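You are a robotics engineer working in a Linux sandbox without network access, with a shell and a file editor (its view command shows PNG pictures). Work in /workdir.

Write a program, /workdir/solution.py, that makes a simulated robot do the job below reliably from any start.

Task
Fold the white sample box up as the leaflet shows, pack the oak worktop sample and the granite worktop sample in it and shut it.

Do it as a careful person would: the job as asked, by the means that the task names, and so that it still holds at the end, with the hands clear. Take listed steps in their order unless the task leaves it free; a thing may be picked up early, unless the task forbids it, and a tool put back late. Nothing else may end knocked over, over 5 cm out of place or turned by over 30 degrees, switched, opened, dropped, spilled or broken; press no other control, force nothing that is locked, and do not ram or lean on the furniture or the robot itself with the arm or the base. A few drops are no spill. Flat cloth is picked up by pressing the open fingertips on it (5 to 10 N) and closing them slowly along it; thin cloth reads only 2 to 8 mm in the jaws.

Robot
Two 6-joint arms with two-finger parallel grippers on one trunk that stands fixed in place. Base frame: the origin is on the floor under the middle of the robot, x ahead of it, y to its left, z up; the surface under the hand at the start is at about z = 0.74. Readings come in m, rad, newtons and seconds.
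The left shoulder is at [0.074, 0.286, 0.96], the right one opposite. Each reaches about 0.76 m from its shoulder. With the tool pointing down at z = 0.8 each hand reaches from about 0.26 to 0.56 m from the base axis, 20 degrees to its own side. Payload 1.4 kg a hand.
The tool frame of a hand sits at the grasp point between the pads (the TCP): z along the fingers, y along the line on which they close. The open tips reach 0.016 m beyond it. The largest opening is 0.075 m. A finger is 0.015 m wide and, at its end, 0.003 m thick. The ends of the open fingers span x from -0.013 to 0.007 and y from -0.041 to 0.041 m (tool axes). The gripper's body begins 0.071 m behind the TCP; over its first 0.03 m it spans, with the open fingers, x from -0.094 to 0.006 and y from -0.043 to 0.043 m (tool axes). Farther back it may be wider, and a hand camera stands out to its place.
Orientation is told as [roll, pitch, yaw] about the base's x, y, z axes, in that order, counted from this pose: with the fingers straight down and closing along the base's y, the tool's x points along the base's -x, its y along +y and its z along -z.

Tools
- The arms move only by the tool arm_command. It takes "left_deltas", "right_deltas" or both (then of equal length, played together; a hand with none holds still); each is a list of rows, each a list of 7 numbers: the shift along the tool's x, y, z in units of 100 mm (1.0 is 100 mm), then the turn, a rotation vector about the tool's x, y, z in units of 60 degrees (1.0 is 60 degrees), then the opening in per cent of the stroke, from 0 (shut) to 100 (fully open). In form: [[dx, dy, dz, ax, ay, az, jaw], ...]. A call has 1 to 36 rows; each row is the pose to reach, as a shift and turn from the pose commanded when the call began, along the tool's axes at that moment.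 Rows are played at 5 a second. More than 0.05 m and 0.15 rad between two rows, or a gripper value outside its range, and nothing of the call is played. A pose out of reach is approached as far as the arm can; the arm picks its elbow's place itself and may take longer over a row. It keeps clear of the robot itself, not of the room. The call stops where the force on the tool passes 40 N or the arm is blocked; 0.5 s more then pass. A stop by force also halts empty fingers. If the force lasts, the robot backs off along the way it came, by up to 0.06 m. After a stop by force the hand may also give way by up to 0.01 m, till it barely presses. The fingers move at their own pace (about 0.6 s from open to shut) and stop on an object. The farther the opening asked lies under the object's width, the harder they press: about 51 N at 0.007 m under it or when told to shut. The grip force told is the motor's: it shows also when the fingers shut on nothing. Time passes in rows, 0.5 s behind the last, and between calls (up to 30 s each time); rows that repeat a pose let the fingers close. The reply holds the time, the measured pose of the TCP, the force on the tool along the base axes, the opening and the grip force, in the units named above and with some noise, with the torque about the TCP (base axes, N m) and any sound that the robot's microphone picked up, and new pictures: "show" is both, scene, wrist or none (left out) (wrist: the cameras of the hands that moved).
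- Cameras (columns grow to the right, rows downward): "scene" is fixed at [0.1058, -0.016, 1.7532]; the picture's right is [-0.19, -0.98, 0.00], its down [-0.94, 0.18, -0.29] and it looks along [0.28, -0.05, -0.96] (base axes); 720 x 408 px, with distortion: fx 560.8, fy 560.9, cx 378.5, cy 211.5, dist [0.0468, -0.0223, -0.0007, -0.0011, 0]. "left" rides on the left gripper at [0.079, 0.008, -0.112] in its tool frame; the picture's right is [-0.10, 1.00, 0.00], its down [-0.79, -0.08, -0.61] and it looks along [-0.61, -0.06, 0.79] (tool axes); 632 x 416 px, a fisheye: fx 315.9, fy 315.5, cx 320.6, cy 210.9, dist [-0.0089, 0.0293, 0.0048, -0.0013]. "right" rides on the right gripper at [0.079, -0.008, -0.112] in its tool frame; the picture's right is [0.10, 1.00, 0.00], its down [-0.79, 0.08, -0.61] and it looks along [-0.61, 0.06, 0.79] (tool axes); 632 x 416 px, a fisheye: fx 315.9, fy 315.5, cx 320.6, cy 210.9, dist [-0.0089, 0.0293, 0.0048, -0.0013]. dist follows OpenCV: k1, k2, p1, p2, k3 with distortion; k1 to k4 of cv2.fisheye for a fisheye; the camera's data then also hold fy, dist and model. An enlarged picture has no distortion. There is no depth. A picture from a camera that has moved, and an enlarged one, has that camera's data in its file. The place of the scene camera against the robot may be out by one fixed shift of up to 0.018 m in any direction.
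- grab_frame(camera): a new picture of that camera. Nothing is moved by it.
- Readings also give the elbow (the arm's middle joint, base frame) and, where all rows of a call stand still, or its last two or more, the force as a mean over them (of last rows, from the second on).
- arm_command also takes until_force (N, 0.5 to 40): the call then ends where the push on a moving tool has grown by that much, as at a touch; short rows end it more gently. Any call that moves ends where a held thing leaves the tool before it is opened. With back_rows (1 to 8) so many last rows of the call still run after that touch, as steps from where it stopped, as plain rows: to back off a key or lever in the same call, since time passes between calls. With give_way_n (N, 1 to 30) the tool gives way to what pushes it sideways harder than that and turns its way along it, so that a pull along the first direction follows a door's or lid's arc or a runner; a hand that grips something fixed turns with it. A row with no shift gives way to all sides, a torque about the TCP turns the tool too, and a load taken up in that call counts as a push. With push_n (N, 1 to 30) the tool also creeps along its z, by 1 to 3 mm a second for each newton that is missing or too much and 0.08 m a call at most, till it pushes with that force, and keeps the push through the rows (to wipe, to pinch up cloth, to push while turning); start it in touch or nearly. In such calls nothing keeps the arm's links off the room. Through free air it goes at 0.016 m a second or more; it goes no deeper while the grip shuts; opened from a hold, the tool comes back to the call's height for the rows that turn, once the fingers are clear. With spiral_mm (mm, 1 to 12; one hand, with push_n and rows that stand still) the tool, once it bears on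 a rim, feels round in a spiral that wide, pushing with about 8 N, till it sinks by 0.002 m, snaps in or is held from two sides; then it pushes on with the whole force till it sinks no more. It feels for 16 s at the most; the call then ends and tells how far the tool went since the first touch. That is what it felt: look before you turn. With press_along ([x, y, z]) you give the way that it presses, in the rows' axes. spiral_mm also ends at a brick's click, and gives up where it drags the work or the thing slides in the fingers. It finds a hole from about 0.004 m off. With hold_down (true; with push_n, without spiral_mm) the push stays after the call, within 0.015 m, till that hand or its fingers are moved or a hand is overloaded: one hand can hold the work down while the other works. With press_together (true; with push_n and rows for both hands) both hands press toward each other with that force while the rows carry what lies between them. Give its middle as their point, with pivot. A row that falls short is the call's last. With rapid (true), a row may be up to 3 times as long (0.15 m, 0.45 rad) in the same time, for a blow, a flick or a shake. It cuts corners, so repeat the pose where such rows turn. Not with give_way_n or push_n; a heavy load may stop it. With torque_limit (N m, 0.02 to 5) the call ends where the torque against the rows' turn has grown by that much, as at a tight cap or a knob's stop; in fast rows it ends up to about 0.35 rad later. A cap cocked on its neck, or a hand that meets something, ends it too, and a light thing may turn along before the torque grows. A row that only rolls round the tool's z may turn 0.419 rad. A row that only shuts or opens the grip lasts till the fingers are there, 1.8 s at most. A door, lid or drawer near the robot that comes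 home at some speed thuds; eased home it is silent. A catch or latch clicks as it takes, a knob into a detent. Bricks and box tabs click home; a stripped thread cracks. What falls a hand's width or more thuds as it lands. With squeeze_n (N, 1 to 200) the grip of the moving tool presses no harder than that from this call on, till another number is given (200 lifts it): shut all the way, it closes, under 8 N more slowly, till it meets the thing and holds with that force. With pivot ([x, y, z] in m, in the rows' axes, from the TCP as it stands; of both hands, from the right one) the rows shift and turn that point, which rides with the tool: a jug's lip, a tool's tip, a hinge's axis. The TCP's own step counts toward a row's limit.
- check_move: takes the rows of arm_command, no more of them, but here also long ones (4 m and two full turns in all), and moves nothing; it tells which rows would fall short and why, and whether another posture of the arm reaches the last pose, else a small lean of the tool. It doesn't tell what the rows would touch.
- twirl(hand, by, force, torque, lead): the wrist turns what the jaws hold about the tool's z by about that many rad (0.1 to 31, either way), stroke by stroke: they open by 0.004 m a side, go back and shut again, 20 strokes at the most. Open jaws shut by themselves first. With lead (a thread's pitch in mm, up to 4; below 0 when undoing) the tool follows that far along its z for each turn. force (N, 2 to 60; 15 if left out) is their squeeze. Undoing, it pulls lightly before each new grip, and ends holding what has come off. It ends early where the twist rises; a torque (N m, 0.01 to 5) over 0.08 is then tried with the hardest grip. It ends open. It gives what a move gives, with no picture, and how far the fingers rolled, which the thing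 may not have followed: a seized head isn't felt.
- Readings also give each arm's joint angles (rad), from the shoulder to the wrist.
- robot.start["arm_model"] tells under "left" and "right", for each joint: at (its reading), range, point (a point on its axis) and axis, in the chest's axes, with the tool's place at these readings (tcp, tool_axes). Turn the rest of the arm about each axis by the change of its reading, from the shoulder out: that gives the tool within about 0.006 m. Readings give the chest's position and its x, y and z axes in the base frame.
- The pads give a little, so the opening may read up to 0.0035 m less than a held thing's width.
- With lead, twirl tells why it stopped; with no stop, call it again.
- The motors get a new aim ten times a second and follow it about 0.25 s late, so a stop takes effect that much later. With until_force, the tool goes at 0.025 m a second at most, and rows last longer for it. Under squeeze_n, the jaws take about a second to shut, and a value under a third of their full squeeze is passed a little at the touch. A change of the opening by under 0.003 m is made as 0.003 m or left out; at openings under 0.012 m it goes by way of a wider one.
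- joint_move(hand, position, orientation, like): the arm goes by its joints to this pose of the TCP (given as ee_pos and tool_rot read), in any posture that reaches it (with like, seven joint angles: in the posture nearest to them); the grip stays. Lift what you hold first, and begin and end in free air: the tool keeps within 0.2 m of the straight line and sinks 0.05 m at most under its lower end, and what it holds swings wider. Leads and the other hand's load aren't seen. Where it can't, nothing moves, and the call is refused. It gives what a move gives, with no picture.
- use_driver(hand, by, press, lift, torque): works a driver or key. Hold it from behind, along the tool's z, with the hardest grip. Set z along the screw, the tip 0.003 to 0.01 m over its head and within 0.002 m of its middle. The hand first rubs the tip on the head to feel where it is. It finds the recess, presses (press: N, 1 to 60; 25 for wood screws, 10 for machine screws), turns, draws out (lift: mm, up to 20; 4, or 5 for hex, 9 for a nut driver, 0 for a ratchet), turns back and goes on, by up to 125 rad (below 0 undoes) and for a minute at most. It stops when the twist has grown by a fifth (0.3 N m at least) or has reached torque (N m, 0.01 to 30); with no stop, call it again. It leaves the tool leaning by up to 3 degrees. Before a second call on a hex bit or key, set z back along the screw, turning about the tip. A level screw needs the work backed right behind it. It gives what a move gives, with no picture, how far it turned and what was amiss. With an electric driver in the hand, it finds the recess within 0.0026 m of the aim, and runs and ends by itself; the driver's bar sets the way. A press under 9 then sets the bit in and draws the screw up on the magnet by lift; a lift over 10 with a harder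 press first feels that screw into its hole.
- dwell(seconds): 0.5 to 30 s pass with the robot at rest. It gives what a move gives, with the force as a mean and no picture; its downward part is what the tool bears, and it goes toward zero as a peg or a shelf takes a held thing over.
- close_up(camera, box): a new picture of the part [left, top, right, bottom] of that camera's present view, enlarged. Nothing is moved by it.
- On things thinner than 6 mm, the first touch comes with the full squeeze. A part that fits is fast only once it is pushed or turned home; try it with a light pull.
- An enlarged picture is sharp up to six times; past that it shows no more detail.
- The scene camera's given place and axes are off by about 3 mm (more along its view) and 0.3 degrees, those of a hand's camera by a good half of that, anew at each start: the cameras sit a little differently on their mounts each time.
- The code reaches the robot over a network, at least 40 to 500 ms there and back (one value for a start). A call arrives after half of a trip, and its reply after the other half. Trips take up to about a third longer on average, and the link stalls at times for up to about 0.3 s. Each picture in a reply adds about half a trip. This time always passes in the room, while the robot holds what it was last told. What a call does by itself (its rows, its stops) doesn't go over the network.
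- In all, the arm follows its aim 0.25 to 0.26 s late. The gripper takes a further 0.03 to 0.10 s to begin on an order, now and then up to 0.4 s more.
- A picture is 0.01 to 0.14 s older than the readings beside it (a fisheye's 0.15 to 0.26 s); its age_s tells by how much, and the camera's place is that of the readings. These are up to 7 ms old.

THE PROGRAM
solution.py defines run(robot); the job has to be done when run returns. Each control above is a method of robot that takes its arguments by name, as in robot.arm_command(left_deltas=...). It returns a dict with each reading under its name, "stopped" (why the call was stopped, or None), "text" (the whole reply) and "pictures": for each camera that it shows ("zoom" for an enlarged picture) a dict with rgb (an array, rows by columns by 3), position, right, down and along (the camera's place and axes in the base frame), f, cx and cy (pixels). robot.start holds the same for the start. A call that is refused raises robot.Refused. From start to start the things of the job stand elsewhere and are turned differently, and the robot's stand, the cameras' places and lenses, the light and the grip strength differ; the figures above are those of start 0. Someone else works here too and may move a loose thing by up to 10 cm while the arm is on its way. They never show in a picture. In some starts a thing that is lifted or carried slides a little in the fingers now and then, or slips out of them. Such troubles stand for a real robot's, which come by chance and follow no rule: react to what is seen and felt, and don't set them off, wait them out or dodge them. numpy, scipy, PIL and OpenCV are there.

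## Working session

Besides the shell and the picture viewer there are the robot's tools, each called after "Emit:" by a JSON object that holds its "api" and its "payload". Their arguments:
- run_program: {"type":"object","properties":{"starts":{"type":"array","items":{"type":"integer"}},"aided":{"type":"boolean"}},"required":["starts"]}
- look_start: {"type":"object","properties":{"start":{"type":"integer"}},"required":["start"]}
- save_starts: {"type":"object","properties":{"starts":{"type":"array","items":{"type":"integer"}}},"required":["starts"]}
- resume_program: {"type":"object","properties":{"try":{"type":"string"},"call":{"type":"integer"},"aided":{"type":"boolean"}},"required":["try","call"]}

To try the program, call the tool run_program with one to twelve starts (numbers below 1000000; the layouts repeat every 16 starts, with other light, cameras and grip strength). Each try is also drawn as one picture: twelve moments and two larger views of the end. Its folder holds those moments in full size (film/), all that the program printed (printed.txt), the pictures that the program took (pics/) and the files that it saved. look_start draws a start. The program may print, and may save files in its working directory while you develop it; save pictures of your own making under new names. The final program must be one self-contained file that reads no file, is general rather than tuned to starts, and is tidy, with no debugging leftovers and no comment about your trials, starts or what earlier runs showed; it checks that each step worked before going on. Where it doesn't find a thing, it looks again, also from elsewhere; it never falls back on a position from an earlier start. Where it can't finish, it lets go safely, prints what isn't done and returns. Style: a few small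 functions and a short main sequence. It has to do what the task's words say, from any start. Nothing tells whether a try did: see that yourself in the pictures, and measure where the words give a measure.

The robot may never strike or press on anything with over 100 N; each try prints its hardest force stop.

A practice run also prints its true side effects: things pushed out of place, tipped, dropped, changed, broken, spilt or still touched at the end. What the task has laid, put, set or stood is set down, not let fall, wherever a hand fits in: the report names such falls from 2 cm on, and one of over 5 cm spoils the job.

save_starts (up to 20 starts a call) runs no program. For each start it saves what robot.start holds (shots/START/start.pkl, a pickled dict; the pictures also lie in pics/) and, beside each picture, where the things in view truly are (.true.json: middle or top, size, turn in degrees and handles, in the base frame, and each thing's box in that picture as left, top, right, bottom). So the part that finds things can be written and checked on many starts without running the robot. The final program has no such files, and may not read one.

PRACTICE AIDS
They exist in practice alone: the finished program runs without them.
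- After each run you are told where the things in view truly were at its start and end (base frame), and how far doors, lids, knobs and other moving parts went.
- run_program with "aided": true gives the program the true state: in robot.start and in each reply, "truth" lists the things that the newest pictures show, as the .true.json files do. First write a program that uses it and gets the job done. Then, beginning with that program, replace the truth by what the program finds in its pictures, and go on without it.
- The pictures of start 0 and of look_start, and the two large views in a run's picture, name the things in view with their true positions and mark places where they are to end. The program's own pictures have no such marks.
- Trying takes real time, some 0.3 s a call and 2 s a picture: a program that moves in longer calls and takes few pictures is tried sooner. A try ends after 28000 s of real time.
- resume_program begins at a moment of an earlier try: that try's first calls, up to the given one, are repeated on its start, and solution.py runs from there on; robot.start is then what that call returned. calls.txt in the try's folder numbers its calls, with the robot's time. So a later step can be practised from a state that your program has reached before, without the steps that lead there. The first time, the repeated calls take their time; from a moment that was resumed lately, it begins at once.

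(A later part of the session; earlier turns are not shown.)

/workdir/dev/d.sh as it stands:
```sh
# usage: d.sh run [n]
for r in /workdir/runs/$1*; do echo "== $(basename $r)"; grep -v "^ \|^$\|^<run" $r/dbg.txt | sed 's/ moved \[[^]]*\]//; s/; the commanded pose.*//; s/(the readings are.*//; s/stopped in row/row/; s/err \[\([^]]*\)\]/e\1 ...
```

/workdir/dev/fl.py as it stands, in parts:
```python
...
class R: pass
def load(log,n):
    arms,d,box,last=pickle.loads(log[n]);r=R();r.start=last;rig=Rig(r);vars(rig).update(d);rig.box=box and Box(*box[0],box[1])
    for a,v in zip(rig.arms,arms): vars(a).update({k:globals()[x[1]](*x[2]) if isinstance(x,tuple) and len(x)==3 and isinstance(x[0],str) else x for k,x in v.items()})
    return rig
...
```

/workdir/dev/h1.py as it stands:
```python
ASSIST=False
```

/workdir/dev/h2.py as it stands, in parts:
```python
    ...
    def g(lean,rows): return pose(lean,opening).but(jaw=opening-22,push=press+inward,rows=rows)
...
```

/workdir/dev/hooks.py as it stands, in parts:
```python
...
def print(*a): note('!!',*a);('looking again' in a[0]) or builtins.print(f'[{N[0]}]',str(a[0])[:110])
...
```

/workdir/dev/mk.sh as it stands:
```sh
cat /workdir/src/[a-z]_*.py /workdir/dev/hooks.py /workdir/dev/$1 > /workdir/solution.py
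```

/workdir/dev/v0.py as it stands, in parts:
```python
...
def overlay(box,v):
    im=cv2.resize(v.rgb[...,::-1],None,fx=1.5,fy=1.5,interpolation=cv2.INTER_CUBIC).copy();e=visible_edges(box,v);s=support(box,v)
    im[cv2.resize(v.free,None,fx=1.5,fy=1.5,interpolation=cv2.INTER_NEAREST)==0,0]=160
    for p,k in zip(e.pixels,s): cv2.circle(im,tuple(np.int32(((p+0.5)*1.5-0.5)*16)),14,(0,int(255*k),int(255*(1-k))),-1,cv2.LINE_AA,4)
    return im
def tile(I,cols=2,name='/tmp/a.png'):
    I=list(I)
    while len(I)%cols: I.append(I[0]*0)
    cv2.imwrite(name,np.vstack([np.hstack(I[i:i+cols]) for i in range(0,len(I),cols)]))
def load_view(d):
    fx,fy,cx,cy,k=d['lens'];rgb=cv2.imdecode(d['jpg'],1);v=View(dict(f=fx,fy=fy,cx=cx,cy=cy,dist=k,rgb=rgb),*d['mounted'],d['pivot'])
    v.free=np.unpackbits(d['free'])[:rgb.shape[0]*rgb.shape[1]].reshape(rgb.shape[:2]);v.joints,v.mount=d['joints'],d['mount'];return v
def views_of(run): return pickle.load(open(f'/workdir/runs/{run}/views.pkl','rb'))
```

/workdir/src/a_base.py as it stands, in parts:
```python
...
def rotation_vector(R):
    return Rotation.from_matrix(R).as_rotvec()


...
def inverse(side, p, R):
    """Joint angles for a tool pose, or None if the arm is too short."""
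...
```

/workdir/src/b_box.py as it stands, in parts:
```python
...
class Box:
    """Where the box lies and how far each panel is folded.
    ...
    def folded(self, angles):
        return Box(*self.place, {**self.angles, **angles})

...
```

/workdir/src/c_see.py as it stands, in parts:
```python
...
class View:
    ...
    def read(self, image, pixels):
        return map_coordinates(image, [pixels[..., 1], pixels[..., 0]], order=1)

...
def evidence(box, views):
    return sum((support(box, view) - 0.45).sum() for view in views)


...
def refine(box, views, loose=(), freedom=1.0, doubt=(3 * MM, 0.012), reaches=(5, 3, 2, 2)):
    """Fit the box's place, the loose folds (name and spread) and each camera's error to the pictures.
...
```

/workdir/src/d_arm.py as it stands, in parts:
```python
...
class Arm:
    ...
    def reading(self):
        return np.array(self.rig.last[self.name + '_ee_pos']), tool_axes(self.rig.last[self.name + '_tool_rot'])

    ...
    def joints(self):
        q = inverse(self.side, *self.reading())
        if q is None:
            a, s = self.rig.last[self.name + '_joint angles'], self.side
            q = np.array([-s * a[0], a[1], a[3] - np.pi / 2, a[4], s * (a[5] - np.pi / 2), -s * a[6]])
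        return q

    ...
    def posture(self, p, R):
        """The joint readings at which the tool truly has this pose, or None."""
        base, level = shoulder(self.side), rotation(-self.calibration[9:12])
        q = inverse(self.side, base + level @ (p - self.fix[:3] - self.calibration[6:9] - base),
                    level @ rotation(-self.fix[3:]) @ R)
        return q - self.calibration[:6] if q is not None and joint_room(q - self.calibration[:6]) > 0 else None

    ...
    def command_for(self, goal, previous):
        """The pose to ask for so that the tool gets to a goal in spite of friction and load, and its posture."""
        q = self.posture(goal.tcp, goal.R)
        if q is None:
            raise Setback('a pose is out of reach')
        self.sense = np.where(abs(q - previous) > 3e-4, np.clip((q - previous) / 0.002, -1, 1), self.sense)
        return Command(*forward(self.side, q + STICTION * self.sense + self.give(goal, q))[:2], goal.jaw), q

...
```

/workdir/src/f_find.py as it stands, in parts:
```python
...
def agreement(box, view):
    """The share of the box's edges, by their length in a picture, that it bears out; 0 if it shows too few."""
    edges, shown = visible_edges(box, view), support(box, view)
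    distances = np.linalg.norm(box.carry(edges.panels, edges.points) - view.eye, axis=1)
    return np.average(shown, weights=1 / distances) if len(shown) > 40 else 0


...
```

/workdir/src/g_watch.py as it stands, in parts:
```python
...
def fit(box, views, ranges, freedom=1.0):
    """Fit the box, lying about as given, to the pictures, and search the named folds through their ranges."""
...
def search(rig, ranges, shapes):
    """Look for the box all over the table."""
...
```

```bash
cd /workdir; grep -n -B1 -A0 "see" runs/143_start30/dbg.txt | sed -n 1,50p | cut -c1-170; echo; grep -n -B1 "see" runs/143_start17/dbg.txt | sed -n 1,44p | cut -c1-170; cat runs/144_start30/dbg.txt | cut -c1-260
```

```text
4-[51] granite [ 460. -304.  138.] err [ 5. -1.] -1
5:[60] see ns=19/16 moved [-3.3 -3.7 -0.6] err [-5.1 -3.7] -0.8 0.69 0.92
6:[67] see ns=28/29 moved [ 1.7  0.6 -0.1] err [-2.8 -1. ] -0.4 0.98 0.97
7:[74] see ns=42/44 moved [3.6 2.3 0.2] err [0.3 1.8] -0.2 0.85 0.95
8-[76]  align lever l [-2.8 -3.6 -0.3] [ 0.4 -0.2 -0.3  0.   0.  -0.2] err [-2.5 -1.8] -0.6
9:[81] see ns=57/58 moved [0.8 1.7 0.2] err [-1.7 -0.1] -0.3 0.98 0.57
10:[93] see ns=82/84 nfe=-12/-12 nbe=-11/-12 moved [ 2.8 -0.8  0.5] err [ 0.5 -2. ] 0.3 0.93 0.97
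--
12-[100] granite [ 504. -436.   90.] err [9. 3.] 1
13:[110] see  moved [-54.8 -46.4 -28.5] err [-2.1 -3. ] 0.3 0.95
14:[122] see ns=88/89 nfe=-23/-22 nbe=-22/-22 moved [ 0.8 -1.6  0.1] err [-1.3 -2.8] 0.5 0.97 0.98
15:[130] see fs=0/0 moved [1.2 0.1 0.4] err [-1.1 -1.1] 0.6 1.00 0.97
--
18-[139] swing
19:[141] see fs=0/0 moved [-3.1  0.6 -0.3] err [-1.  -2.3] -0.0 1.00 0.99
20:[149] see fs=0/0 moved [1.7 0.5 0.5] err [-1.  -1.8] 0.2 1.00 0.97
21:[157] see fs=1/0 moved [1.4 0.6 0.4] err [-1.2 -1.8] 0.4 1.00 0.95
--
24-[166] swing
25:[168] see fs=0/0 moved [-2.1  1.3 -0.2] err [-0.9 -2.2] -0.2 1.00 0.95
26:[176] see fs=0/0 moved [ 1.5 -0.3  0.4] err [-1.6 -1.2] -0.0 1.00 0.94
27:[184] see fs=0/0 moved [1.6 0.4 0.5] err [-1.6 -1.5] 0.1 1.00 0.96
--
30-[193] swing
31:[195] see fs=0/0 moved [-3.3  1.3 -0.5] err [-0.5 -2.9] 0.3 1.00 0.97
32:[203] see fs=1/0 moved [ 1.9 -0.9  0.6] err [-1.6 -1.7] 0.7 1.00 0.95
--
35-[212] swing
36:[214] see fs=1/1 moved [-4.5  0.2 -1.1] err [-0.6 -2.4] 0.4 1.00 0.98
--
39-[223] swing
40:[225] see fs=5/5 moved [0.1 0.9 0.3] err [-1.5 -2.2] 0.5 1.00 0.97
41:[233] see fs=16/16 moved [-9.   0.3 -1.3] err [-1.1 -2.1] -0.1 1.00 0.98
42:[240] see fs=30/32 moved [-0.6  0.4  0.4] err [-0.7 -2.4] -0.2 1.00 0.98
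43:[247] see fs=48/48 moved [ 0.3 -0.9  0.4] err [-1.2 -2. ] -0.3 0.99 0.97
44:[260] see fs=84/82 ffe=-9/-8 fbe=-9/-8 moved [-6.1  0.5 -1.7] err [-0.5 -1.8] -0.1 0.99 0.90
45:[267] see  moved [13.4 -2.9  5.3] err [-2.1 -2.3] 0.1 0.97 0.96
46:[280] see fs=88/88 ffe=-16/-15 fbe=-16/-15 moved [2.3 0.5 0.1] err [-0.2 -1.7] 0.3 0.99 0.97
47:[296] see nfe=88/88 moved [-3.5 -2.7 -1.4] err [-2.7 -1.8] 0.3 0.98 0.95
48:[311] see ffe=86/87 moved [-1.8 -2.2  0. ] err [-2.3 -1.8] 0.3 0.95 0.92
49:[330] see front=45/44 top=47/48 moved [ 2.1 -1.2  0.3] err [-1.1 -2.8] 0.0 0.93 0.90
--
51-[343] ['heard: click, click']
52:[352] see front=88/89 top=54/90* inner=66/89* moved [ 0.9 -0.8 -0.1] err [-1.9 -2. ] -0.1 0.96 0.92
53-[358]  align take l [-4.   0.6 -0. ] [-0.  -0.3  0.8 -0.1  0.1 -0. ] err [-3.7 -2.2] 0.0
54:[367] see nbe=87/88 moved [-2.8  1.5  1.3] err [-3.5  0.3] 0.4 0.97 0.97
55-[373]  align take l [ 0.6 -3.6  0.5] [-0.3 -0.2 -0.1  0.3 -0.5  0.1] err [-1.7 -2.2] 0.2
56:[382] see fbe=85/86 moved [-0.4 -0.8  0.3] err [-3.1  0. ] -0.5 0.94 0.98
57:[391] see  moved [27.8 -2.4 -2.4] err [-1.2  0.1] 0.1 0.93
58:[399] see nw=21/22 moved [-0.4  2.5 -0.6] err [-0.8  1.4] 0.2 0.90 0.91

6-[57] granite [ 556. -320.  174.] err [-3. -2.] 0
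7:[66] see ns=18/18 moved [-1.8 -2.9 -0.3] err [-7.   2.8] -0.7 0.98 0.95
8:[73] see ns=32/32 moved [ 2.  -2.1 -0.1] err [-8.2  2.3] -0.8 0.98 0.97
9:[80] see ns=46/48 moved [ 3.8 -1.5  0.2] err [-6.  3.] -0.6 0.92 0.61
10:[92] see ns=82/84 nfe=-10/-10 nbe=-9/-10 moved [ 4.1 -0.1  0.8] err [-4.8  2. ] 0.4 0.91 0.97
--
12-[99] granite [ 464. -428.   90.] err [0. 3.] 0
13:[109] see  moved [-91.8 -39.4 -26. ] err [-7.9  0.8] 0.1 0.94
14:[121] see ns=88/89 nfe=-20/-20 nbe=-21/-21 moved [-0.7 -1.1 -0.2] err [-7.   1.8] 0.2 0.96 0.92
--
17-[130] swing
18:[132] see fs=0/0 moved [-2.1  1.2 -0.4] err [-6.5  1.7] -0.2 1.00 0.89
--
21-[141] swing
22:[143] see fs=0/0 moved [-5.3  1.9 -1. ] err [-6.7  2.4] -0.5 1.00 0.86
--
25-[152] swing
26:[154] see fs=0/0 moved [-0.4 -0.  -0.4] err [-6.   2.1] 0.0 1.00 0.85
--
29-[163] swing
30:[165] see fs=0/0 moved [-2.1  1.5 -0.1] err [-6.   2.2] -0.4 1.00 0.84
--
33-[174] swing
34:[176] see fs=-0/0 moved [-3.5  2.1 -0.6] err [-6.4  2.4] -0.3 1.00 0.83
35:[183] see  moved [ 11.8 -14.3   3.7] err [-7.1  2.4] 0.2 0.81 0.85
--
38-[192] swing
39:[194] see fs=0/0 moved [-0.8  0.5 -0.1] err [-5.4  1.9] -0.1 1.00 0.85
--
42-[203] swing
43:[205] see fs=0/0 moved [-1.3  1.1 -0.3] err [-5.8  1.7] -0.5 0.80 0.64
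--
46-[214] swing
47:[216] see fs=1/1 moved [-3.   2.1 -1.1] err [-5.6  1.6] 0.3 1.00 0.82
--
50-[225] swing
51:[227] see fs=5/4 moved [-0.5  1.  -0.4] err [-6.   2.5] -0.1 1.00 0.81
--
54-[236] swing
55:[238] see fs=6/7 moved [-2.2  2.1 -0.6] err [-6.2  2.3] 0.1 0.99 0.80
56-[240]  align take r [-3.7  1.4 -0.3] [-0.2  0.3  0.4  0.4  0.1 -0.1] err [-9.9  3.7] -0.2
57:[245] see  moved [14.2 -9.5  3.4] err [-6.7  1.2] 0.2 0.80 0.85
58:[252] see fs=18/20 moved [-2.2  0.1 -0.2] err [-6.3  3.2] -0.0 1.00 0.83
59:[259] see fs=33/36 moved [-0.4  1.1  0.2] err [-6.7  2.8] -0.1 1.00 0.83
[143] -3.5 5 (np.float64(16.0), -50, 20, -1) [in -17 dz-3.1 o74 F-8,17 a=0.1] [in -14 dz-3.0 o61 F2,19 a=0.0] [in -16 dz-0.2 o61 F7,18 a=3.6] [in -16 dz3.7 o60 F7,16 a=8.2] [in -17 dz7.6 o59 F7,17 a=13.0]
[154] STOP stopped in row 4 (right hand): the arm was blocked (hand on something outside); the comman ['move', 'play', 'play']
[154] setback stopped in row 4 (right hand): the arm was blocked (hand on 
[159] swing
[160]  align probe r [-3.5  1.8 -1.1] [-0.3 -1.  -1.3  0.  -0.2  0. ] err [-1.  -3.2] -0.1
[167] STOP stopped in row 4 (right hand): the arm was blocked (hand on something outside); the comman ['move', 'play', 'play']
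[167] setback stopped in row 4 (right hand): the arm was blocked (hand on 
[173]  align probe r [-3.6  4.5  0. ] [-0.2 -0.3 -1.3  0.2 -0.2  0. ] err [-2.6 -0.8] -0.1
[182] STOP stopped in row 4 (right hand): the arm was blocked (hand on something outside); the comman ['move', 'play', 'play']
[182] setback stopped in row 4 (right hand): the arm was blocked (hand on 
[187]  align probe r [-11.    0.5  -2.2] [-0.6  0.9 -1.   0.1 -0.2 -0. ] err [-1.6 -1.3] -0.3
[198] -1.5 5 (np.float64(16.0), -50, 20, 1) [in -27 dz-3.4 o74 F-5,20 a=-0.3] [in -13 dz-1.0 o47 F2,18 a=-0.1] [in -14 dz-0.3 o46 F1,19 a=0.1] [in -14 dz2.1 o46 F6,19 a=0.0] [in -15 dz5.3 o46 F6,17 a=0.1]
[200] swing
[201]  align probe r [-5.4  1.4 -0.3] [-0.3  0.3 -1.7  0.1  0.   0.1] err [-2.  -0.9] 0.4
[212] -3.5 8 (np.float64(16.0), -25, 20, 1) [in -15 dz-3.1 o74 F-3,17 a=0.1] [in -20 dz-4.0 o63 F6,18 a=0.1] [in -20 dz-1.7 o63 F10,19 a=2.8] [in -23 dz2.2 o62 F7,17 a=7.1] [in -25 dz5.3 o60 F9,17 a=10.3]
[212] real 113
```

```bash
cd /workdir; cat dev/fl.py dev/fl2.py; cat dev/s.sh
```

```text
import sys,pickle,re
exec(open('/workdir/solution.py').read().split('# ---- development hooks')[0])
np.set_printoptions(precision=1,suppress=True,linewidth=200)
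class R: pass
def load(log,n):
    arms,d,box,last=pickle.loads(log[n]);r=R();r.start=last;rig=Rig(r);vars(rig).update(d);rig.box=box and Box(*box[0],box[1])
    for a,v in zip(rig.arms,arms): vars(a).update({k:globals()[x[1]](*x[2]) if isinstance(x,tuple) and len(x)==3 and isinstance(x[0],str) else x for k,x in v.items()})
    return rig
if __name__=='__main__':
  for run in sys.argv[1:]:
    log=pickle.load(open(f'/workdir/runs/{run}/log.pkl','rb'));dbg=open(f'/workdir/runs/{run}/dbg.txt').read()
    print('==',run)
    for m in re.finditer(r'\[(\d+)\] see (ns|fs|nw|fw|flap)=(-?\d+)/(-?\d+)',dbg):
        n=int(m[1]);name=dict(ns='near side',fs='far side',nw='near wing',fw='far wing',flap='flap')[m[2]]
        if load(log,n-1).box.angles[name]>=6: continue
        out=[]
        for k in range(n-11,n):
            rig=load(log,k)
            for a in rig.arms:
                if a.rig.last[a.name+'_force'][2]>9:
                    B=rig.box;p,Rm=a.pose();o=a.opening();w=B.way(*PANELS[name].outward,0);h=PANELS[name].hinge
                    t=[p+Rm@finger(Rm,s*w,o) for s in (-1,1)];F=np.array(rig.last[a.name+'_force'])
                    out.append(f"{a.name[0]} in({(t[0]-B.centre)@w*1e3-h:.0f},{(t[0][2]-TABLE)*1e3:.1f}) out({(t[1]-B.centre)@w*1e3-h:.0f},{(t[1][2]-TABLE)*1e3:.1f}) o{o:.0f} g{rig.last[a.name+'_grasp_force']:.0f} F{F@w:.0f},{F[2]:.0f} sk{np.degrees(np.arcsin(Rm[:,2]@np.cross(w,UP))):.0f}")
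        print(n,m[2],m[4],' | '.join(out))
from fl import *
import glob
for run in sorted(sum((glob.glob(f'/workdir/runs/{b}_start*') for b in sys.argv[1:]),[])):
    log=pickle.load(open(f'{run}/log.pkl','rb'));dbg=open(f'{run}/dbg.txt').read();out=[];rig=load(log,len(log)-1)
    for m in re.finditer(r'\[(\d+)\] see (ns|nw)=(-?\d+)/(-?\d+)',dbg):
        n=int(m[1]);name=dict(ns='near side',nw='near wing')[m[2]]
        if load(log,n-1).box.angles[name]>=6: continue
        for k in range(n-8,n):
            rig=load(log,k);A=[a for a in rig.arms if rig.last[a.name+'_force'][2]>9 and a.opening()>70]
            if A:
                a=A[0];B=rig.box;p,Rm=a.pose();o=a.opening();w=B.way(*PANELS[name].outward,0);h=PANELS[name].hinge
                t=[p+Rm@finger(Rm,s*w,o) for s in (-1,1)];L=CREASES[name.split()[1]].length;d=(t[1]-B.centre)@w*1e3-h-L
                out.append(f"{m[2]}={m[4]}[card {(t[1][0]-rig.table_edge)*1e3+d*abs(w[0]):.0f} fin {(t[1][0]-rig.table_edge)*1e3:.0f} dz {(t[1][2]-t[0][2])*1e3:.1f}]");break
    print(run.split('/')[-1],f'{rig.table_edge:.3f}',*out[:3],*out[3:][-2:])
cd /workdir/runs; for r in $1_start*; do echo "== $r" $(grep -o "see .*" $r/dbg.txt | grep -o " \(ns\|fs\|nw\|fw\|flap\|back\)=[-0-9]*/[-0-9]*" | sed 's/=[-0-9]*\//=/' | awk -F= '{if($1==p)printf ",%s",$2;else printf " %s",$0;p=$1}'); grep "!!\|real\|thud" $r/dbg.txt | sed 's/; looking again//; s/; the commanded pose.*//; s/(the readings are.*//; s/(hand on some.*//; s/stopped in row/row/; s/the force on the tool passed its limit at//' | cut -c1-110 | awk '{k=$0;sub(/^\[[0-9]*\]/,"",k);if(k!=p)print;p=k}' | tail -${2:-10}; done
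```

```bash
cd /workdir/dev; grep -h "blocked" ../runs/14[234]_start*/dbg.txt | grep STOP | sed 's/.*stopped in//' | cut -c1-22 | sort | uniq -c; grep -h -m2 "blocked" ../runs/143_start30/calls.txt | cut -c1-400; grep -n "STIFFNESS\|STICTION" ../src/a_base.py
cat > blk.py <<'E'
from fl import *
import glob
rows=[]
for run in sorted(sum((glob.glob(f'/workdir/runs/{b}_start*') for b in sys.argv[1:]),[])):
    log=pickle.load(open(f'{run}/log.pkl','rb'));dbg=open(f'{run}/dbg.txt').read()
    blocked={int(m[1]) for m in re.finditer(r'\[(\d+)\] STOP[^\n]*blocked',dbg)}
    stops={int(m[1]) for m in re.finditer(r'\[(\d+)\] STOP',dbg)}
    first=int(re.search(r'\[(\d+)\]',dbg)[1]) if '144' in run else 0
    for n in range(max(first-14,20),len(log)-1):
        if n+1 in stops and n+1 not in blocked: continue
        A=pickle.loads(log[n])[0];B=pickle.loads(log[n+1])[0]
        for k in (0,1):
            a=A[k]['aim']
            if not a or a[2][3] is None or np.linalg.norm(a[2][3])<15: continue
            if n+1 not in blocked and np.allclose(A[k]['command'][2][0],B[k]['command'][2][0]): continue
            r0,r1=load(log,n),load(log,n+1);arm=r0.arms[k]
            q=arm.posture(arm.aim.tcp,arm.aim.R);c=arm.command_for(arm.aim,q)[0];a1=r1.arms[k]
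            if n+1 not in blocked: c=a1.command
            p,Rm=a1.reading();qc=inverse(arm.side,c.p,c.R)
            if qc is None: continue
            dq=qc-a1.joints()
            rows.append((n+1 in blocked,np.linalg.norm(c.p-p),np.linalg.norm(rotation_vector(c.R@Rm.T)),abs(dq).max(),np.linalg.norm(r1.last[arm.name+'_force']),np.linalg.norm(arm.aim.push),abs(dq).argmax()))
rows=np.array(rows);np.set_printoptions(precision=3)
b=rows[:,0]>0
print(b.sum(),len(rows));print(rows[b][:40,1:])
for j in range(1,6): print(j,np.percentile(rows[~b,j],[50,90,97,99,100]))
pickle.dump(rows,open('/tmp/blk.pkl','wb'))
E
python3 blk.py 143 144
```

```text
     24  row 28 (right hand): 
      3  row 4 (right hand): t
80:STIFFNESS = np.array([80, 80, 80, 10, 10, 10.0])
81:STICTION = np.array([4, 11, 11, 6, 6, 7]) * 1e-3
22 533
[[ 0.147  0.441  0.197  1.136 22.204  3.   ]
 [ 0.157  0.488  0.255  7.398 22.456  3.   ]
 [ 0.138  0.414  0.193  1.825 22.051  4.   ]
 [ 0.148  0.45   0.212  1.526 22.204  3.   ]
 [ 0.158  0.491  0.252  0.86  22.456  3.   ]
 [ 0.136  0.413  0.2    3.003 22.051  4.   ]
 [ 0.147  0.447  0.205  1.319 22.204  3.   ]
 [ 0.155  0.48   0.238  1.449 22.456  3.   ]
 [ 0.147  0.456  0.222  2.78  22.051  3.   ]
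 [ 0.152  0.473  0.249  1.285 22.204  3.   ]
 [ 0.136  0.42   0.205  2.891 22.204  3.   ]
 [ 0.147  0.461  0.241  2.839 22.456  3.   ]
 [ 0.148  0.462  0.221  1.418 22.456  3.   ]
 [ 0.146  0.46   0.228  1.735 22.456  3.   ]
 [ 0.15   0.469  0.231  1.556 22.456  3.   ]
 [ 0.14   0.45   0.266  1.375 22.204  4.   ]
 [ 0.149  0.463  0.234  2.049 22.456  3.   ]
 [ 0.143  0.45   0.276  3.053 22.456  4.   ]
 [ 0.134  0.428  0.281  2.412 22.204  4.   ]
 [ 0.138  0.433  0.214  1.603 20.616  3.   ]
 [ 0.134  0.42   0.202  1.879 20.616  3.   ]
 [ 0.142  0.461  0.228  0.917 21.541  3.   ]]
1 [0.056 0.097 0.117 0.126 0.133]
2 [0.134 0.304 0.356 0.382 0.404]
3 [0.109 0.177 0.21  0.24  0.254]
4 [18.956 22.488 28.917 30.616 34.025]
5 [22.    22.561 26.    29.    29.   ]
```

```bash
cd /workdir/dev; cat > fl3.py <<'E'
import re,glob,sys,collections
S=collections.defaultdict(list)
for run in sorted(sum((glob.glob(f'/workdir/runs/{b}_start*') for b in sys.argv[1:]),[])):
    L=open(f'{run}/dbg.txt').read().split('\n');last={};cnt=collections.Counter();blocked=False
    for l in L:
        if 'STOP' in l: blocked=True
        m=re.search(r'see (ns|fs|nw|fw|flap)=(-?\d+)/(-?\d+)\*? moved \[ *(\S+) +(\S+)',l)
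        if m:
            k=m[1]
            if last.get(k,0)<6:
                S[k,cnt[k]%3].append(('B' if blocked else '')+m[3]+(f'({float(m[4]):.0f})' if int(m[3])<6 else ''));cnt[k]+=1
            last[k]=int(m[2])
        if ' see ' in l: blocked=False
for k in sorted(S): print(k,' '.join(S[k]))
E
python3 fl3.py 142 143
```

```text
('flap', 0) 22 23 24 20 13 20 25 24 21 24 24 23 23 6 24 25 23 24 20 26
('flap', 1) 25
('fs', 0) 5(-5) 0(2) 11 2(-2) 2(-4) 0(3) 10 9 4(2) B13 2(1) 2(2) 7 B0(-2) B0(-2) B0(-1) B7 10 11 B4(1) 2(2) 0(1) 0(1) 0(2) B1(-4) 16 11 12 0(-2) 11 1(4) B8
('fs', 1) 18 B1(-2) B5(-2) B4(-8) 1(3) B6 6 B5(-3) B0(-5) B0(-4) B1(-3) B9 17 B0(-3) B0(-2) B0(-3) B5(0) B0(-4) B4(-5)
('fs', 2) 5(-1) 12 6 11 11 B0(-0) B0(-1) B4(-0) 0(2) 0(2) 0(2) 16 0(-0) 5(3)
('fw', 0) 11 10 11 5(-6) 10 5(0) 13 11 5(-3) 12 B13 14 11 0(0) 12 13 12 12 15 3(-2) 12
('fw', 1) 17 16 0(-2) 4(-4)
('fw', 2) 4(-0) 10
('ns', 0) 0(-0) B0(13) 19 18 17 14 15 18 17 18 18 0(3) 0(-0) 17 12 18 18 20 6 15 16 19 12 13 15 20
('ns', 1) 7 18 0(3) 0(4)
('ns', 2) 0(-1) 0(-2)
('nw', 0) 0(0) 24 0(-3) 20 12 0(-3) 0(-2) 0(-0) 0(-3) 23 20 14 21 0(-6) 3(-5) 22 22 24 26 B21 22 22 24 13 20 21
('nw', 1) 21 10 0(-2) 1(-0) 0(-2) 0(-2) 0(-2) 23
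('nw', 2) 0(-2) 0(-1) 0(-2) 0(-5) 0(-4)
```

```bash
cd /workdir; grep -n -A14 "^def work_place" src/*.py; grep -n -A2 "^class .*Exception\|^class NoWay\|^class Setback" src/a_base.py; cat dev/sub.py; cat dev/dry.sh; sh dev/d.sh 143_start17 14 170; grep -n "see fs" runs/143_start9/dbg.txt | cut -c1-120
```

```text
src/k_samples.py:61:def work_place(rig):
src/k_samples.py-62-    """The box at the place where both hands can best work on it."""
src/k_samples.py-63-    edge, foot, side = rig.table_edge, rig.leaflet[0], rig.box.lid_side
src/k_samples.py-64-    room = 0.182 if rig.box.angles['near side'] > 70 else 0.15
src/k_samples.py-65-    x = min(np.interp(edge, (0.3, 0.32, 0.36), (0.395, 0.41, 0.425)), foot - room)
src/k_samples.py-66-    if rig.near_wing_due:
src/k_samples.py-67-        x = max(0.395, edge + 0.11)
src/k_samples.py-68-    return Box(np.clip(x + rig.nudge, edge + 0.055, foot - 0.14), -0.035 * side, 90 - 87 * side, rig.box.angles)
src/k_samples.py-69-
src/k_samples.py-70-
src/k_samples.py-71-def in_the_way(rig, place, margin=0):
src/k_samples.py-72-    """Whether a sample here would be met by the hands at their work, or by the box on its way there."""
src/k_samples.py-73-    goal = work_place(rig)
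src/k_samples.py-74-    x, y, _ = on_box(goal, place).T
src/k_samples.py-75-    if ((abs(x) < np.where(y > -230, 165, 100) + margin) & (y > -340 - margin) & (y < 345 + margin)).any():
28:class Setback(Exception):
29-    """An action did not go as meant; it may be tried again after a new look."""
30-
--
32:class NoWay(Setback):
33-    """No pose of the arms was found for an action; nothing has been touched."""
34-
--
36:class Unfinished(Exception):
37-    """A step of the job could not be done."""
38-
def sub(f,a,b,n=1):
    f=f if f.startswith('/') else '/workdir/src/'+f;s=open(f).read(); assert s.count(a)>=1,(f,a); open(f,'w').write(s.replace(a,b) if n==0 else s.replace(a,b,n))
def cut(f,a,b,new):
    f=f if f.startswith('/') else '/workdir/src/'+f;s=open(f).read();i=s.index(a);j=s.index(b,i+1) if b else len(s);open(f,'w').write(s[:i]+new+s[j:])
cd /workdir/dev; (python3 t2.py 'range(0,8)' > /tmp/a.txt &  python3 t2.py 'range(8,16)' > /tmp/b.txt; wait); cat /tmp/a.txt /tmp/b.txt | sed "s/'//g; s/oak>\[0.3[3-7], -*0.0[0-9]\], granite>\[0.4[0-9], -*0.0[0-9]\]//" | cut -c1-260
== 143_start17
[433] align take l [ 0.7 -4.1 0. ] [-0.4 0. 0.2 0.1 -0.5 -0.1] e-7.5 1.7 -0.0
[434] !! fold the far back ear in: a pose is out of reach; looking again
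[443] see fbe=-14/-13 e-7.9 3.7 -0.2 0.90 0.97
[449] align take l [-0.9 -7.8 -0.2] [-0.6 -0.1 -1. 0.2 -0.7 -0. ] e-7.1 1.3 -0.1
[450] !! fold the far back ear in: a pose is out of reach; looking again
[459] see fbe=-13/-12 e-7.9 3.8 -0.4 0.90 0.97
[466] see e-6.8 5.2 0.3 0.84 0.97
[473] !! fold the far back ear in: a pose is out of reach; looking again
[482] see fbe=-13/-12 e-8.3 3.3 -0.2 0.90 0.97
[486] !! fold the far back ear in: a pose is out of reach; looking again
[492] see fbe=-12/-12 e-8.2 4.1 -0.3 0.95 0.82
[492] !! END could not fold the far back ear in
[492] ['fold_box', 'fold_ears', 'fold', 'repeat', 'ensure']
[492] real 1544
8:[67] see fs=1/1 moved [ 3.9 -2.   0. ] err [17.3 -4.8] -0.9 1.00 0.95
12:[78] see fs=4/4 moved [-5.3 -1.1 -0.4] err [17.1 -6.2] -0.7 1.00 0.95
13:[86] see fs=5/5 moved [ 3.2 -0.7  0.3] err [17.1 -5.8] -0.5 1.00 0.96
17:[97] see fs=8/8 moved [-3.9 -0.3 -0.5] err [17.1 -6.4] -0.3 1.00 0.93
18:[104] see fs=24/25 moved [-2.1  1.7 -0. ] err [17.4 -5. ] -0.5 1.00 0.95
19:[111] see fs=36/41* moved [-0.1  1.6  0.3] err [16.5 -4.5] -0.4 1.00 0.89
20:[118] see fs=36/56* moved [0.6 2.1 0.1] err [16.1 -5. ] -0.4 0.99 0.86
21:[125] see fs=28/58* moved [1.9 1.4 0.1] err [16.7 -4.7] 0.0 0.98 0.86
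22:[132] see fs=31/58* moved [-0.4  2.1  0.6] err [16.1 -4.2] -0.8 0.99 0.88
23:[139] see fs=31/58* moved [-0.3  1.8  0.3] err [15.8 -4.5] -0.8 0.99 0.88
24:[146] see fs=35/58* moved [-0.5  1.5  0.2] err [15.7 -5.2] -0.7 0.98 0.88
25:[153] see fs=28/59* fbe=4/0* moved [0.7 0.8 0.4] err [16.4 -5.3] -0.4 0.98 0.87
26:[160] see fs=54/59* moved [0.3 1.1 0.4] err [16.7 -6.2] -0.4 0.99 0.87
27:[174] see fs=84/83 ffe=-9/-8 fbe=-8/-8 moved [-3.1 -0.4 -0.7] err [17.9 -5.3] -0.3 0.99 0.82
33:[212] see fs=89/88 ffe=-15/-15 fbe=-17/-15 moved [-1.3 -2.9 -0.2] err [18.1 -5. ] -0.6 0.98 0.94
```

```bash
cd /workdir; cat src/c_see.py | sed -n 95,276p
```

```text
def evidence(box, views):
    return sum((support(box, view) - 0.45).sum() for view in views)


def slide(box, view):
    """The small shift and turn on the table that lays most edges on those of the picture."""
    edges = visible_edges(box, view)
    offsets, fall = view.contrast(edges.pixels, edges.normals, 40)
    shown = maximum_filter1d(np.clip(fall / CLEAR_EDGE, 0, 1), 5, axis=1)
    steps = np.diag([2 * MM, 2 * MM, 0.7])
    moves = np.array([((view.project(box.shifted(step).carry(edges.panels, edges.points)) - edges.pixels)
                       * edges.normals).sum(1) for step in steps])
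    trials = np.array(list(itertools.product(range(-8, 9), repeat=3)))
    index = np.clip(np.round(2 * (trials @ moves - offsets[0])), 0, len(offsets) - 1).astype(int)
    score = shown[np.arange(len(shown)), index].sum(1) - 0.03 * (trials ** 2).sum(1)
    return trials[score.argmax()] @ steps


def match_edges(box, view, reach):
    """The edges that the picture shows nearby, moved to where it shows them."""
    edges = visible_edges(box, view)
    offsets, fall = view.contrast(edges.pixels, edges.normals, reach + 1)
    peak = (fall[:, 1:-1] > fall[:, :-2]) & (fall[:, 1:-1] >= fall[:, 2:])
    worth = peak * np.minimum(fall[:, 1:-1], 2 * CLEAR_EDGE) * (1 - 0.5 * (offsets[1:-1] / reach) ** 2)
    k, rows = worth.argmax(1) + 1, np.arange(len(fall))
    before, here, after = fall[rows, k - 1], fall[rows, k], fall[rows, k + 1]
    offset = offsets[k] + 0.25 * (before - after) / np.minimum(before - 2 * here + after, -1e-9)
    found = Edges(edges.panels, edges.points, edges.pixels + offset[:, None] * edges.normals, edges.normals)
    return Edges(*(column[worth.max(1) > 0.4 * CLEAR_EDGE] for column in found))


def refine(box, views, loose=(), freedom=1.0, doubt=(3 * MM, 0.012), reaches=(5, 3, 2, 2)):
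    """Fit the box's place, the loose folds (name and spread) and each camera's error to the pictures.

    Returns the box and the information matrix of the fit, cameras last.
    """
    start, own, names = box, 3 + len(loose), [name for name, _ in loose]
    spread = np.r_[np.array([0.02, 0.02, 6]) * freedom + 1e-7, [degrees for _, degrees in loose],
                   np.tile(np.repeat(doubt, 3), len(views))]
    x = np.r_[np.zeros(own), np.concatenate([view.error for view in views])] / spread

    def apply(x):
        value = x * spread
        for view, error in zip(views, value[own:].reshape(-1, 6)):
            view.correct(error)
        return start.shifted(value[:3]).folded({n: start.angles[n] + v for n, v in zip(names, value[3:])})

    def misses(x):
        trial = apply(x)
        return np.concatenate([((view.project(trial.carry(e.panels, e.points)) - e.pixels) * e.normals).sum(1)
                               for view, e in zip(views, matches)])

    for reach in reaches:
        matches = [match_edges(apply(x), view, reach) for view in views]
        miss = misses(x)
        J = np.stack([(misses(x + 1e-3 * step) - miss) / 1e-3 for step in np.eye(len(x))], 1)
        change, scale = np.zeros(len(x)), max(0.7, reach / 4)
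        for _ in range(6):
            weight = 0.15 / (scale ** 2 + (miss + J @ change) ** 2)
            information = J.T @ (J * weight[:, None]) + np.eye(len(x))
            change = -np.linalg.solve(information, J.T @ (weight * miss) + x)
        x = x + change
    return apply(x), information / np.outer(spread, spread)


def unfold(box, views, ranges):
    """Try the folds through their ranges, one after another, for the best evidence."""
    for name in list(ranges) * min(len(ranges), 2):
        trials = [box.folded({name: angle}) for angle in np.arange(ranges[name][0], ranges[name][1] + 1, 2.0)]
        box = max(trials, key=lambda trial: evidence(trial, views))
    return box


CELL = 4 * MM
PLAN = np.stack(np.meshgrid(np.arange(0.06, 0.86, CELL), np.arange(-0.72, 0.72, CELL), indexing='ij'), -1)
Ground = namedtuple('Ground', 'seen paler brighter grain')


def ground(view, height=0.0):
    """The picture laid on the table's plan, its colour and brightness taken against the wood's."""
    pixels = view.project(np.dstack([PLAN, np.full(PLAN.shape[:2], TABLE + height)]))
    seen = view.sees(pixels) & (np.linalg.norm(PLAN - view.eye[:2], axis=2) < 2 * (view.eye[2] - TABLE))
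    detail = np.abs(view.brightness - cv2.medianBlur(view.brightness, 5))
    chroma, brightness, grain = (view.read(image, pixels) for image in (view.chroma, view.brightness, detail))
    usable = seen & (brightness > np.percentile(brightness[seen], 80) - 0.6)
    wood = usable & (chroma < np.percentile(chroma[usable], 20) + 0.12)
    return Ground(seen, chroma - np.median(chroma[wood]), brightness - np.median(brightness[wood]), grain)


def ramp(value, low, high):
    return np.clip((value - low) / (high - low), 0, 1)


def matches(feature, seen, silhouette, yaws):
    """Places (score, x, y, yaw) where a shape is filled with the feature and its surround is not."""
    image, found = np.float32((feature - 0.5) * seen), []
    for yaw in yaws:
        shape = silhouette(yaw)
        ring = cv2.dilate(shape, np.ones((9, 9))) - shape
        score = cv2.filter2D(image, -1, shape / shape.sum() - ring / ring.sum(), borderType=cv2.BORDER_CONSTANT)
        found.append((score.max(), *PLAN[np.unravel_index(score.argmax(), score.shape)], yaw))
    return sorted(found, reverse=True)


def box_silhouette(box, eye, yaw):
    """The box turned to this yaw, as it covers the table round its middle when seen from the eye."""
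    turned = Box(*box.place[:2], yaw, box.angles)
    R, p = turned.frames()
    shape = np.zeros((201, 201), np.float32)
    for k, panel in enumerate(PANELS.values()):
        points = np.array(panel.outline) * MM @ R[k, :, :2].T + p[k]
        flat = eye + (points - eye) * (eye[2] - TABLE) / np.maximum(eye[2] - points[:, 2:], 0.05)
        cv2.fillPoly(shape, [np.int32(np.round((flat - box.centre)[:, 1::-1] / CELL + 100))], 1)
    return shape


def locate(box, view, yaws):
    """Look for the box all over a picture; returns a few likely places, the best first."""
    table = ground(view)
    card = ramp(table.paler, 0.08, 0.22) * ramp(table.brighter, -0.6, -0.3)
    likely = []
    for _, *place in matches(card, table.seen, lambda yaw: box_silhouette(box, view.eye, yaw), yaws):
        if len(likely) < 4 and all(cos(place[2] - other.place[2]) < cos(8) for other in likely):
            likely.append(Box(*place, box.angles))
    return likely


SAMPLE = np.array([100, 52, 20]) * MM


def sample_silhouette(yaw):
    x, y, _ = np.moveaxis(np.dstack([*np.mgrid[-20:21, -20:21], np.zeros((41, 41))]) * CELL @ about(UP, yaw), -1, 0)
    return np.float32(ramp(SAMPLE[0] / 2 - abs(x), -CELL, CELL / 2) * ramp(SAMPLE[1] / 2 - abs(y), -CELL, CELL / 2))


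def spot_sample(name, view, allowed, box):
    """The score and the place (x, y, yaw) of what looks most like the sample, on the table or in the box."""
    height = 0.6 * SAMPLE[2]
    table, near = ground(view, height), np.linalg.norm(PLAN - box.centre[:2], axis=2) < 0.35
    card = np.full(near.shape, np.inf)
    card[near] = box.depths(view.eye, np.c_[PLAN[near], np.full(near.sum(), TABLE + height)]).min(0)
    if name == 'oak':
        feature = ramp(0.15 * np.isfinite(card) - table.paler, 0.05, 0.2) * ramp(table.brighter, -1.5, -1.1)
    else:
        paler, brighter, grain = (cv2.blur(image, (3, 3)) for image in table[1:])
        feature = ramp(paler, 0.05, 0.2) * ramp(-brighter, 0.0, 0.25) * ramp(grain, 0.012, 0.03)
    score, *place = matches(feature, table.seen & allowed & (card > 1), sample_silhouette, range(0, 180, 3))[0]
    return score, np.array(place)


def table_side(view, side, box):
    """The y at which the table ends on one side; what stands beyond may be higher."""
    table, y = ground(view), PLAN[0, :, 1] * side
    seen = table.seen & (PLAN[..., 0] > box.centre[0])
    wood = seen & (table.paler < 0.13) & (table.brighter > -0.45)
    return side * y[(y > 0.42) & (wood.sum(0) < np.maximum(10, 0.4 * seen.sum(0)))].min(initial=y.max())


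def table_limits(views, box):
    """The x of the table's near edge, and the x and the span in y of the leaflet's foot."""
    flat = np.dstack([PLAN - box.centre[:2], np.zeros(PLAN.shape[:2])]) @ box.axes
    covered = cv2.dilate(np.uint8(panel_at(flat) >= 0), np.ones((5, 5))) > 0
    tables = [ground(view) for view in views]
    seen = sum(t.seen & ~covered for t in tables)
    bare = sum(t.seen & ~covered & (t.paler < 0.13) & (t.brighter > -0.5) for t in tables)
    x, y = PLAN[:, 0, 0], PLAN[0, :, 1]
    middle = abs(y) < 0.45
    off = (seen[:, middle].sum(1) > 30) & (2 * bare[:, middle].sum(1) < seen[:, middle].sum(1))
    edge = x[off & (x < box.centre[0])].max(initial=0.1)
    pale = np.uint8((2 * bare < seen) & (x[:, None] > box.centre[0]))
    _, labels, stats, _ = cv2.connectedComponentsWithStats(cv2.morphologyEx(pale, cv2.MORPH_OPEN, np.ones((7, 7))))
    widths = [(stats[k, cv2.CC_STAT_WIDTH], k) for k in np.unique(labels[:, abs(y - box.centre[1]) < 0.15])[1:]]
    if not widths:
        return edge, (x[-1], 0, 0)
    leaflet = labels == max(widths)[1]
    foot = x[leaflet.any(1)].min()
    span = y[leaflet[x < foot + 0.06].any(0)]
    return edge, (foot, min(span.min(), span.max() - 0.42), max(span.max(), span.min() + 0.42))
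```

```bash
cd /workdir/dev; sh mk.sh h1.py; cat v0.py; sed -n 55,95p ../src/c_see.py
```

```text
import pickle,numpy as np,sys,time,glob
for f in sorted(glob.glob('/workdir/src/[a-z]_*.py')): exec(compile(open(f).read(),f,'exec'))
np.set_printoptions(precision=1, suppress=True, linewidth=200)
OLD=dict(ls='near side',rs='far side',lfe='near front ear',rfe='far front ear',lbe='near back ear',rbe='far back ear',lw='near wing',rw='far wing')
def overlay(box,v):
    im=cv2.resize(v.rgb[...,::-1],None,fx=1.5,fy=1.5,interpolation=cv2.INTER_CUBIC).copy();e=visible_edges(box,v);s=support(box,v)
    im[cv2.resize(v.free,None,fx=1.5,fy=1.5,interpolation=cv2.INTER_NEAREST)==0,0]=160
    for p,k in zip(e.pixels,s): cv2.circle(im,tuple(np.int32(((p+0.5)*1.5-0.5)*16)),14,(0,int(255*k),int(255*(1-k))),-1,cv2.LINE_AA,4)
    return im
def tile(I,cols=2,name='/tmp/a.png'):
    I=list(I)
    while len(I)%cols: I.append(I[0]*0)
    cv2.imwrite(name,np.vstack([np.hstack(I[i:i+cols]) for i in range(0,len(I),cols)]))
def load_view(d):
    fx,fy,cx,cy,k=d['lens'];rgb=cv2.imdecode(d['jpg'],1);v=View(dict(f=fx,fy=fy,cx=cx,cy=cy,dist=k,rgb=rgb),*d['mounted'],d['pivot'])
    v.free=np.unpackbits(d['free'])[:rgb.shape[0]*rgb.shape[1]].reshape(rgb.shape[:2]);v.joints,v.mount=d['joints'],d['mount'];return v
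def views_of(run): return pickle.load(open(f'/workdir/runs/{run}/views.pkl','rb'))

def visible_edges(box, view):
    """Points where white card should end in the picture, at a cut edge or against the table."""
    R, p = box.frames()
    middle = box.carry(RIM_PANEL, RIM)
    outward, face = np.einsum('nij,nj->ni', R[RIM_PANEL], RIM_NORMAL), R[RIM_PANEL, :, 2]
    distance = np.linalg.norm(view.eye - middle, axis=1, keepdims=True)
    sight, pixel = (view.eye - middle) / distance, distance / view.lens[0]
    nearer = np.sign((face * sight).sum(1, keepdims=True))
    facing = (outward * sight).sum(1, keepdims=True)
    across = np.cross(np.cross(outward, face), sight)
    length = np.linalg.norm(across, axis=1, keepdims=True)
    across *= np.sign((across * (outward - (facing > 0) * nearer * face)).sum(1, keepdims=True)) / length
    probe = across * (CARD / 2 * MM + 2.5 * pixel)
    targets = np.vstack([middle, middle - probe, middle + probe, middle + across * MM])
    depth = box.depths(view.eye, targets).reshape(len(p), 4, -1)
    depth[RIM_PANEL, 0, np.arange(len(RIM))] = np.inf
    front, inside, outside, beside = depth.min(0)
    shown = (front > 1 - 0.5 * MM / distance[:, 0]) & (length[:, 0] > 0.35)
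    cut = RIM_CUT & (facing * CARD * MM > 0.9 * pixel)[:, 0]
    near = shown & np.isfinite(inside) & (cut | np.isinf(outside) & np.isinf(beside))
    far = shown & np.isfinite(outside) & cut
    half = np.where(RIM_CUT[:, None], nearer * UP, np.einsum('nji,nj->ni', R[RIM_PANEL], across)) * CARD / 2 * MM
    panels = np.r_[RIM_PANEL[near], RIM_PANEL[far]]
    points = np.vstack([(RIM + half)[near], (RIM - half)[far]])
    world = box.carry(panels, points)
    pixels = view.project(world)
    along = np.cross(outward, face)
    tangent = unit(view.project(world + np.vstack([along[near], along[far]]) * MM) - pixels)
    normals = tangent[:, ::-1] * [1, -1]
    darker = view.project(world + np.vstack([across[near], -across[far]]) * MM) - pixels
    normals *= np.sign((darker * normals).sum(1, keepdims=True))
    keep = view.sees(pixels + 3 * normals) & view.sees(pixels - 3 * normals)
    return Edges(panels[keep], points[keep], pixels[keep], normals[keep])


def support(box, view):
    """For each edge point that should be seen, from 0 to 1, whether the picture shows it."""
    edges = visible_edges(box, view)
    return np.clip(view.contrast(edges.pixels, edges.normals, 1)[1].max(1) / CLEAR_EDGE, 0, 1)
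```

```bash
cd /workdir/dev; cat > d1.py <<'E'
exec(open('v0.py').read())
V=views_of('143_start9')
k=[i for i,d in enumerate(V) if 'ranges' in d and 120<=d['n']<=125][0]
d=V[k];vs=[load_view(V[k]),load_view(V[k+1])]
box=Box(*d['box'][0],d['box'][1]);print(d['hand'],box.angles['far side'],[g[1]['far side'] for g in d['guesses']])
for a in (15,35,58,60,85):
    b=fit(box.folded({'far side':a}),vs,d['ranges']);print(a,round(b.angles['far side']),evidence(b,vs),[round(agreement(b,v),2) for v in vs])
b=refine(box.folded({'far side':58}),vs,[('far side',3)])[0]
print([(a,round(evidence(b.folded({'far side':a}),vs[:1])),round(evidence(b.folded({'far side':a}),vs[1:]))) for a in range(20,70,3)])
tile([overlay(b,v) for v in vs]+[overlay(b.folded({'far side':29}),v) for v in vs])
E
python3 d1.py
```

```text
right 35.49261137989629 [np.float64(35.49261137989629), 15, 35, 60, 85]
15 28 196.40316312156392 [np.float64(0.98), np.float64(0.86)]
35 30 196.17466938946154 [np.float64(0.99), np.float64(0.86)]
58 35 195.3627815182423 [np.float64(0.99), np.float64(0.86)]
60 35 195.4006401393856 [np.float64(0.99), np.float64(0.86)]
85 35 195.3639282687813 [np.float64(0.99), np.float64(0.86)]
[(20, 105, 81), (23, 107, 85), (26, 108, 87), (29, 108, 87), (32, 108, 86), (35, 109, 87), (38, 110, 86), (41, 109, 85), (44, 110, 85), (47, 110, 84), (50, 109, 84), (53, 109, 82), (56, 110, 82), (59, 109, 82), (62, 109, 82), (65, 110, 82), (68, 109, 82)]
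```

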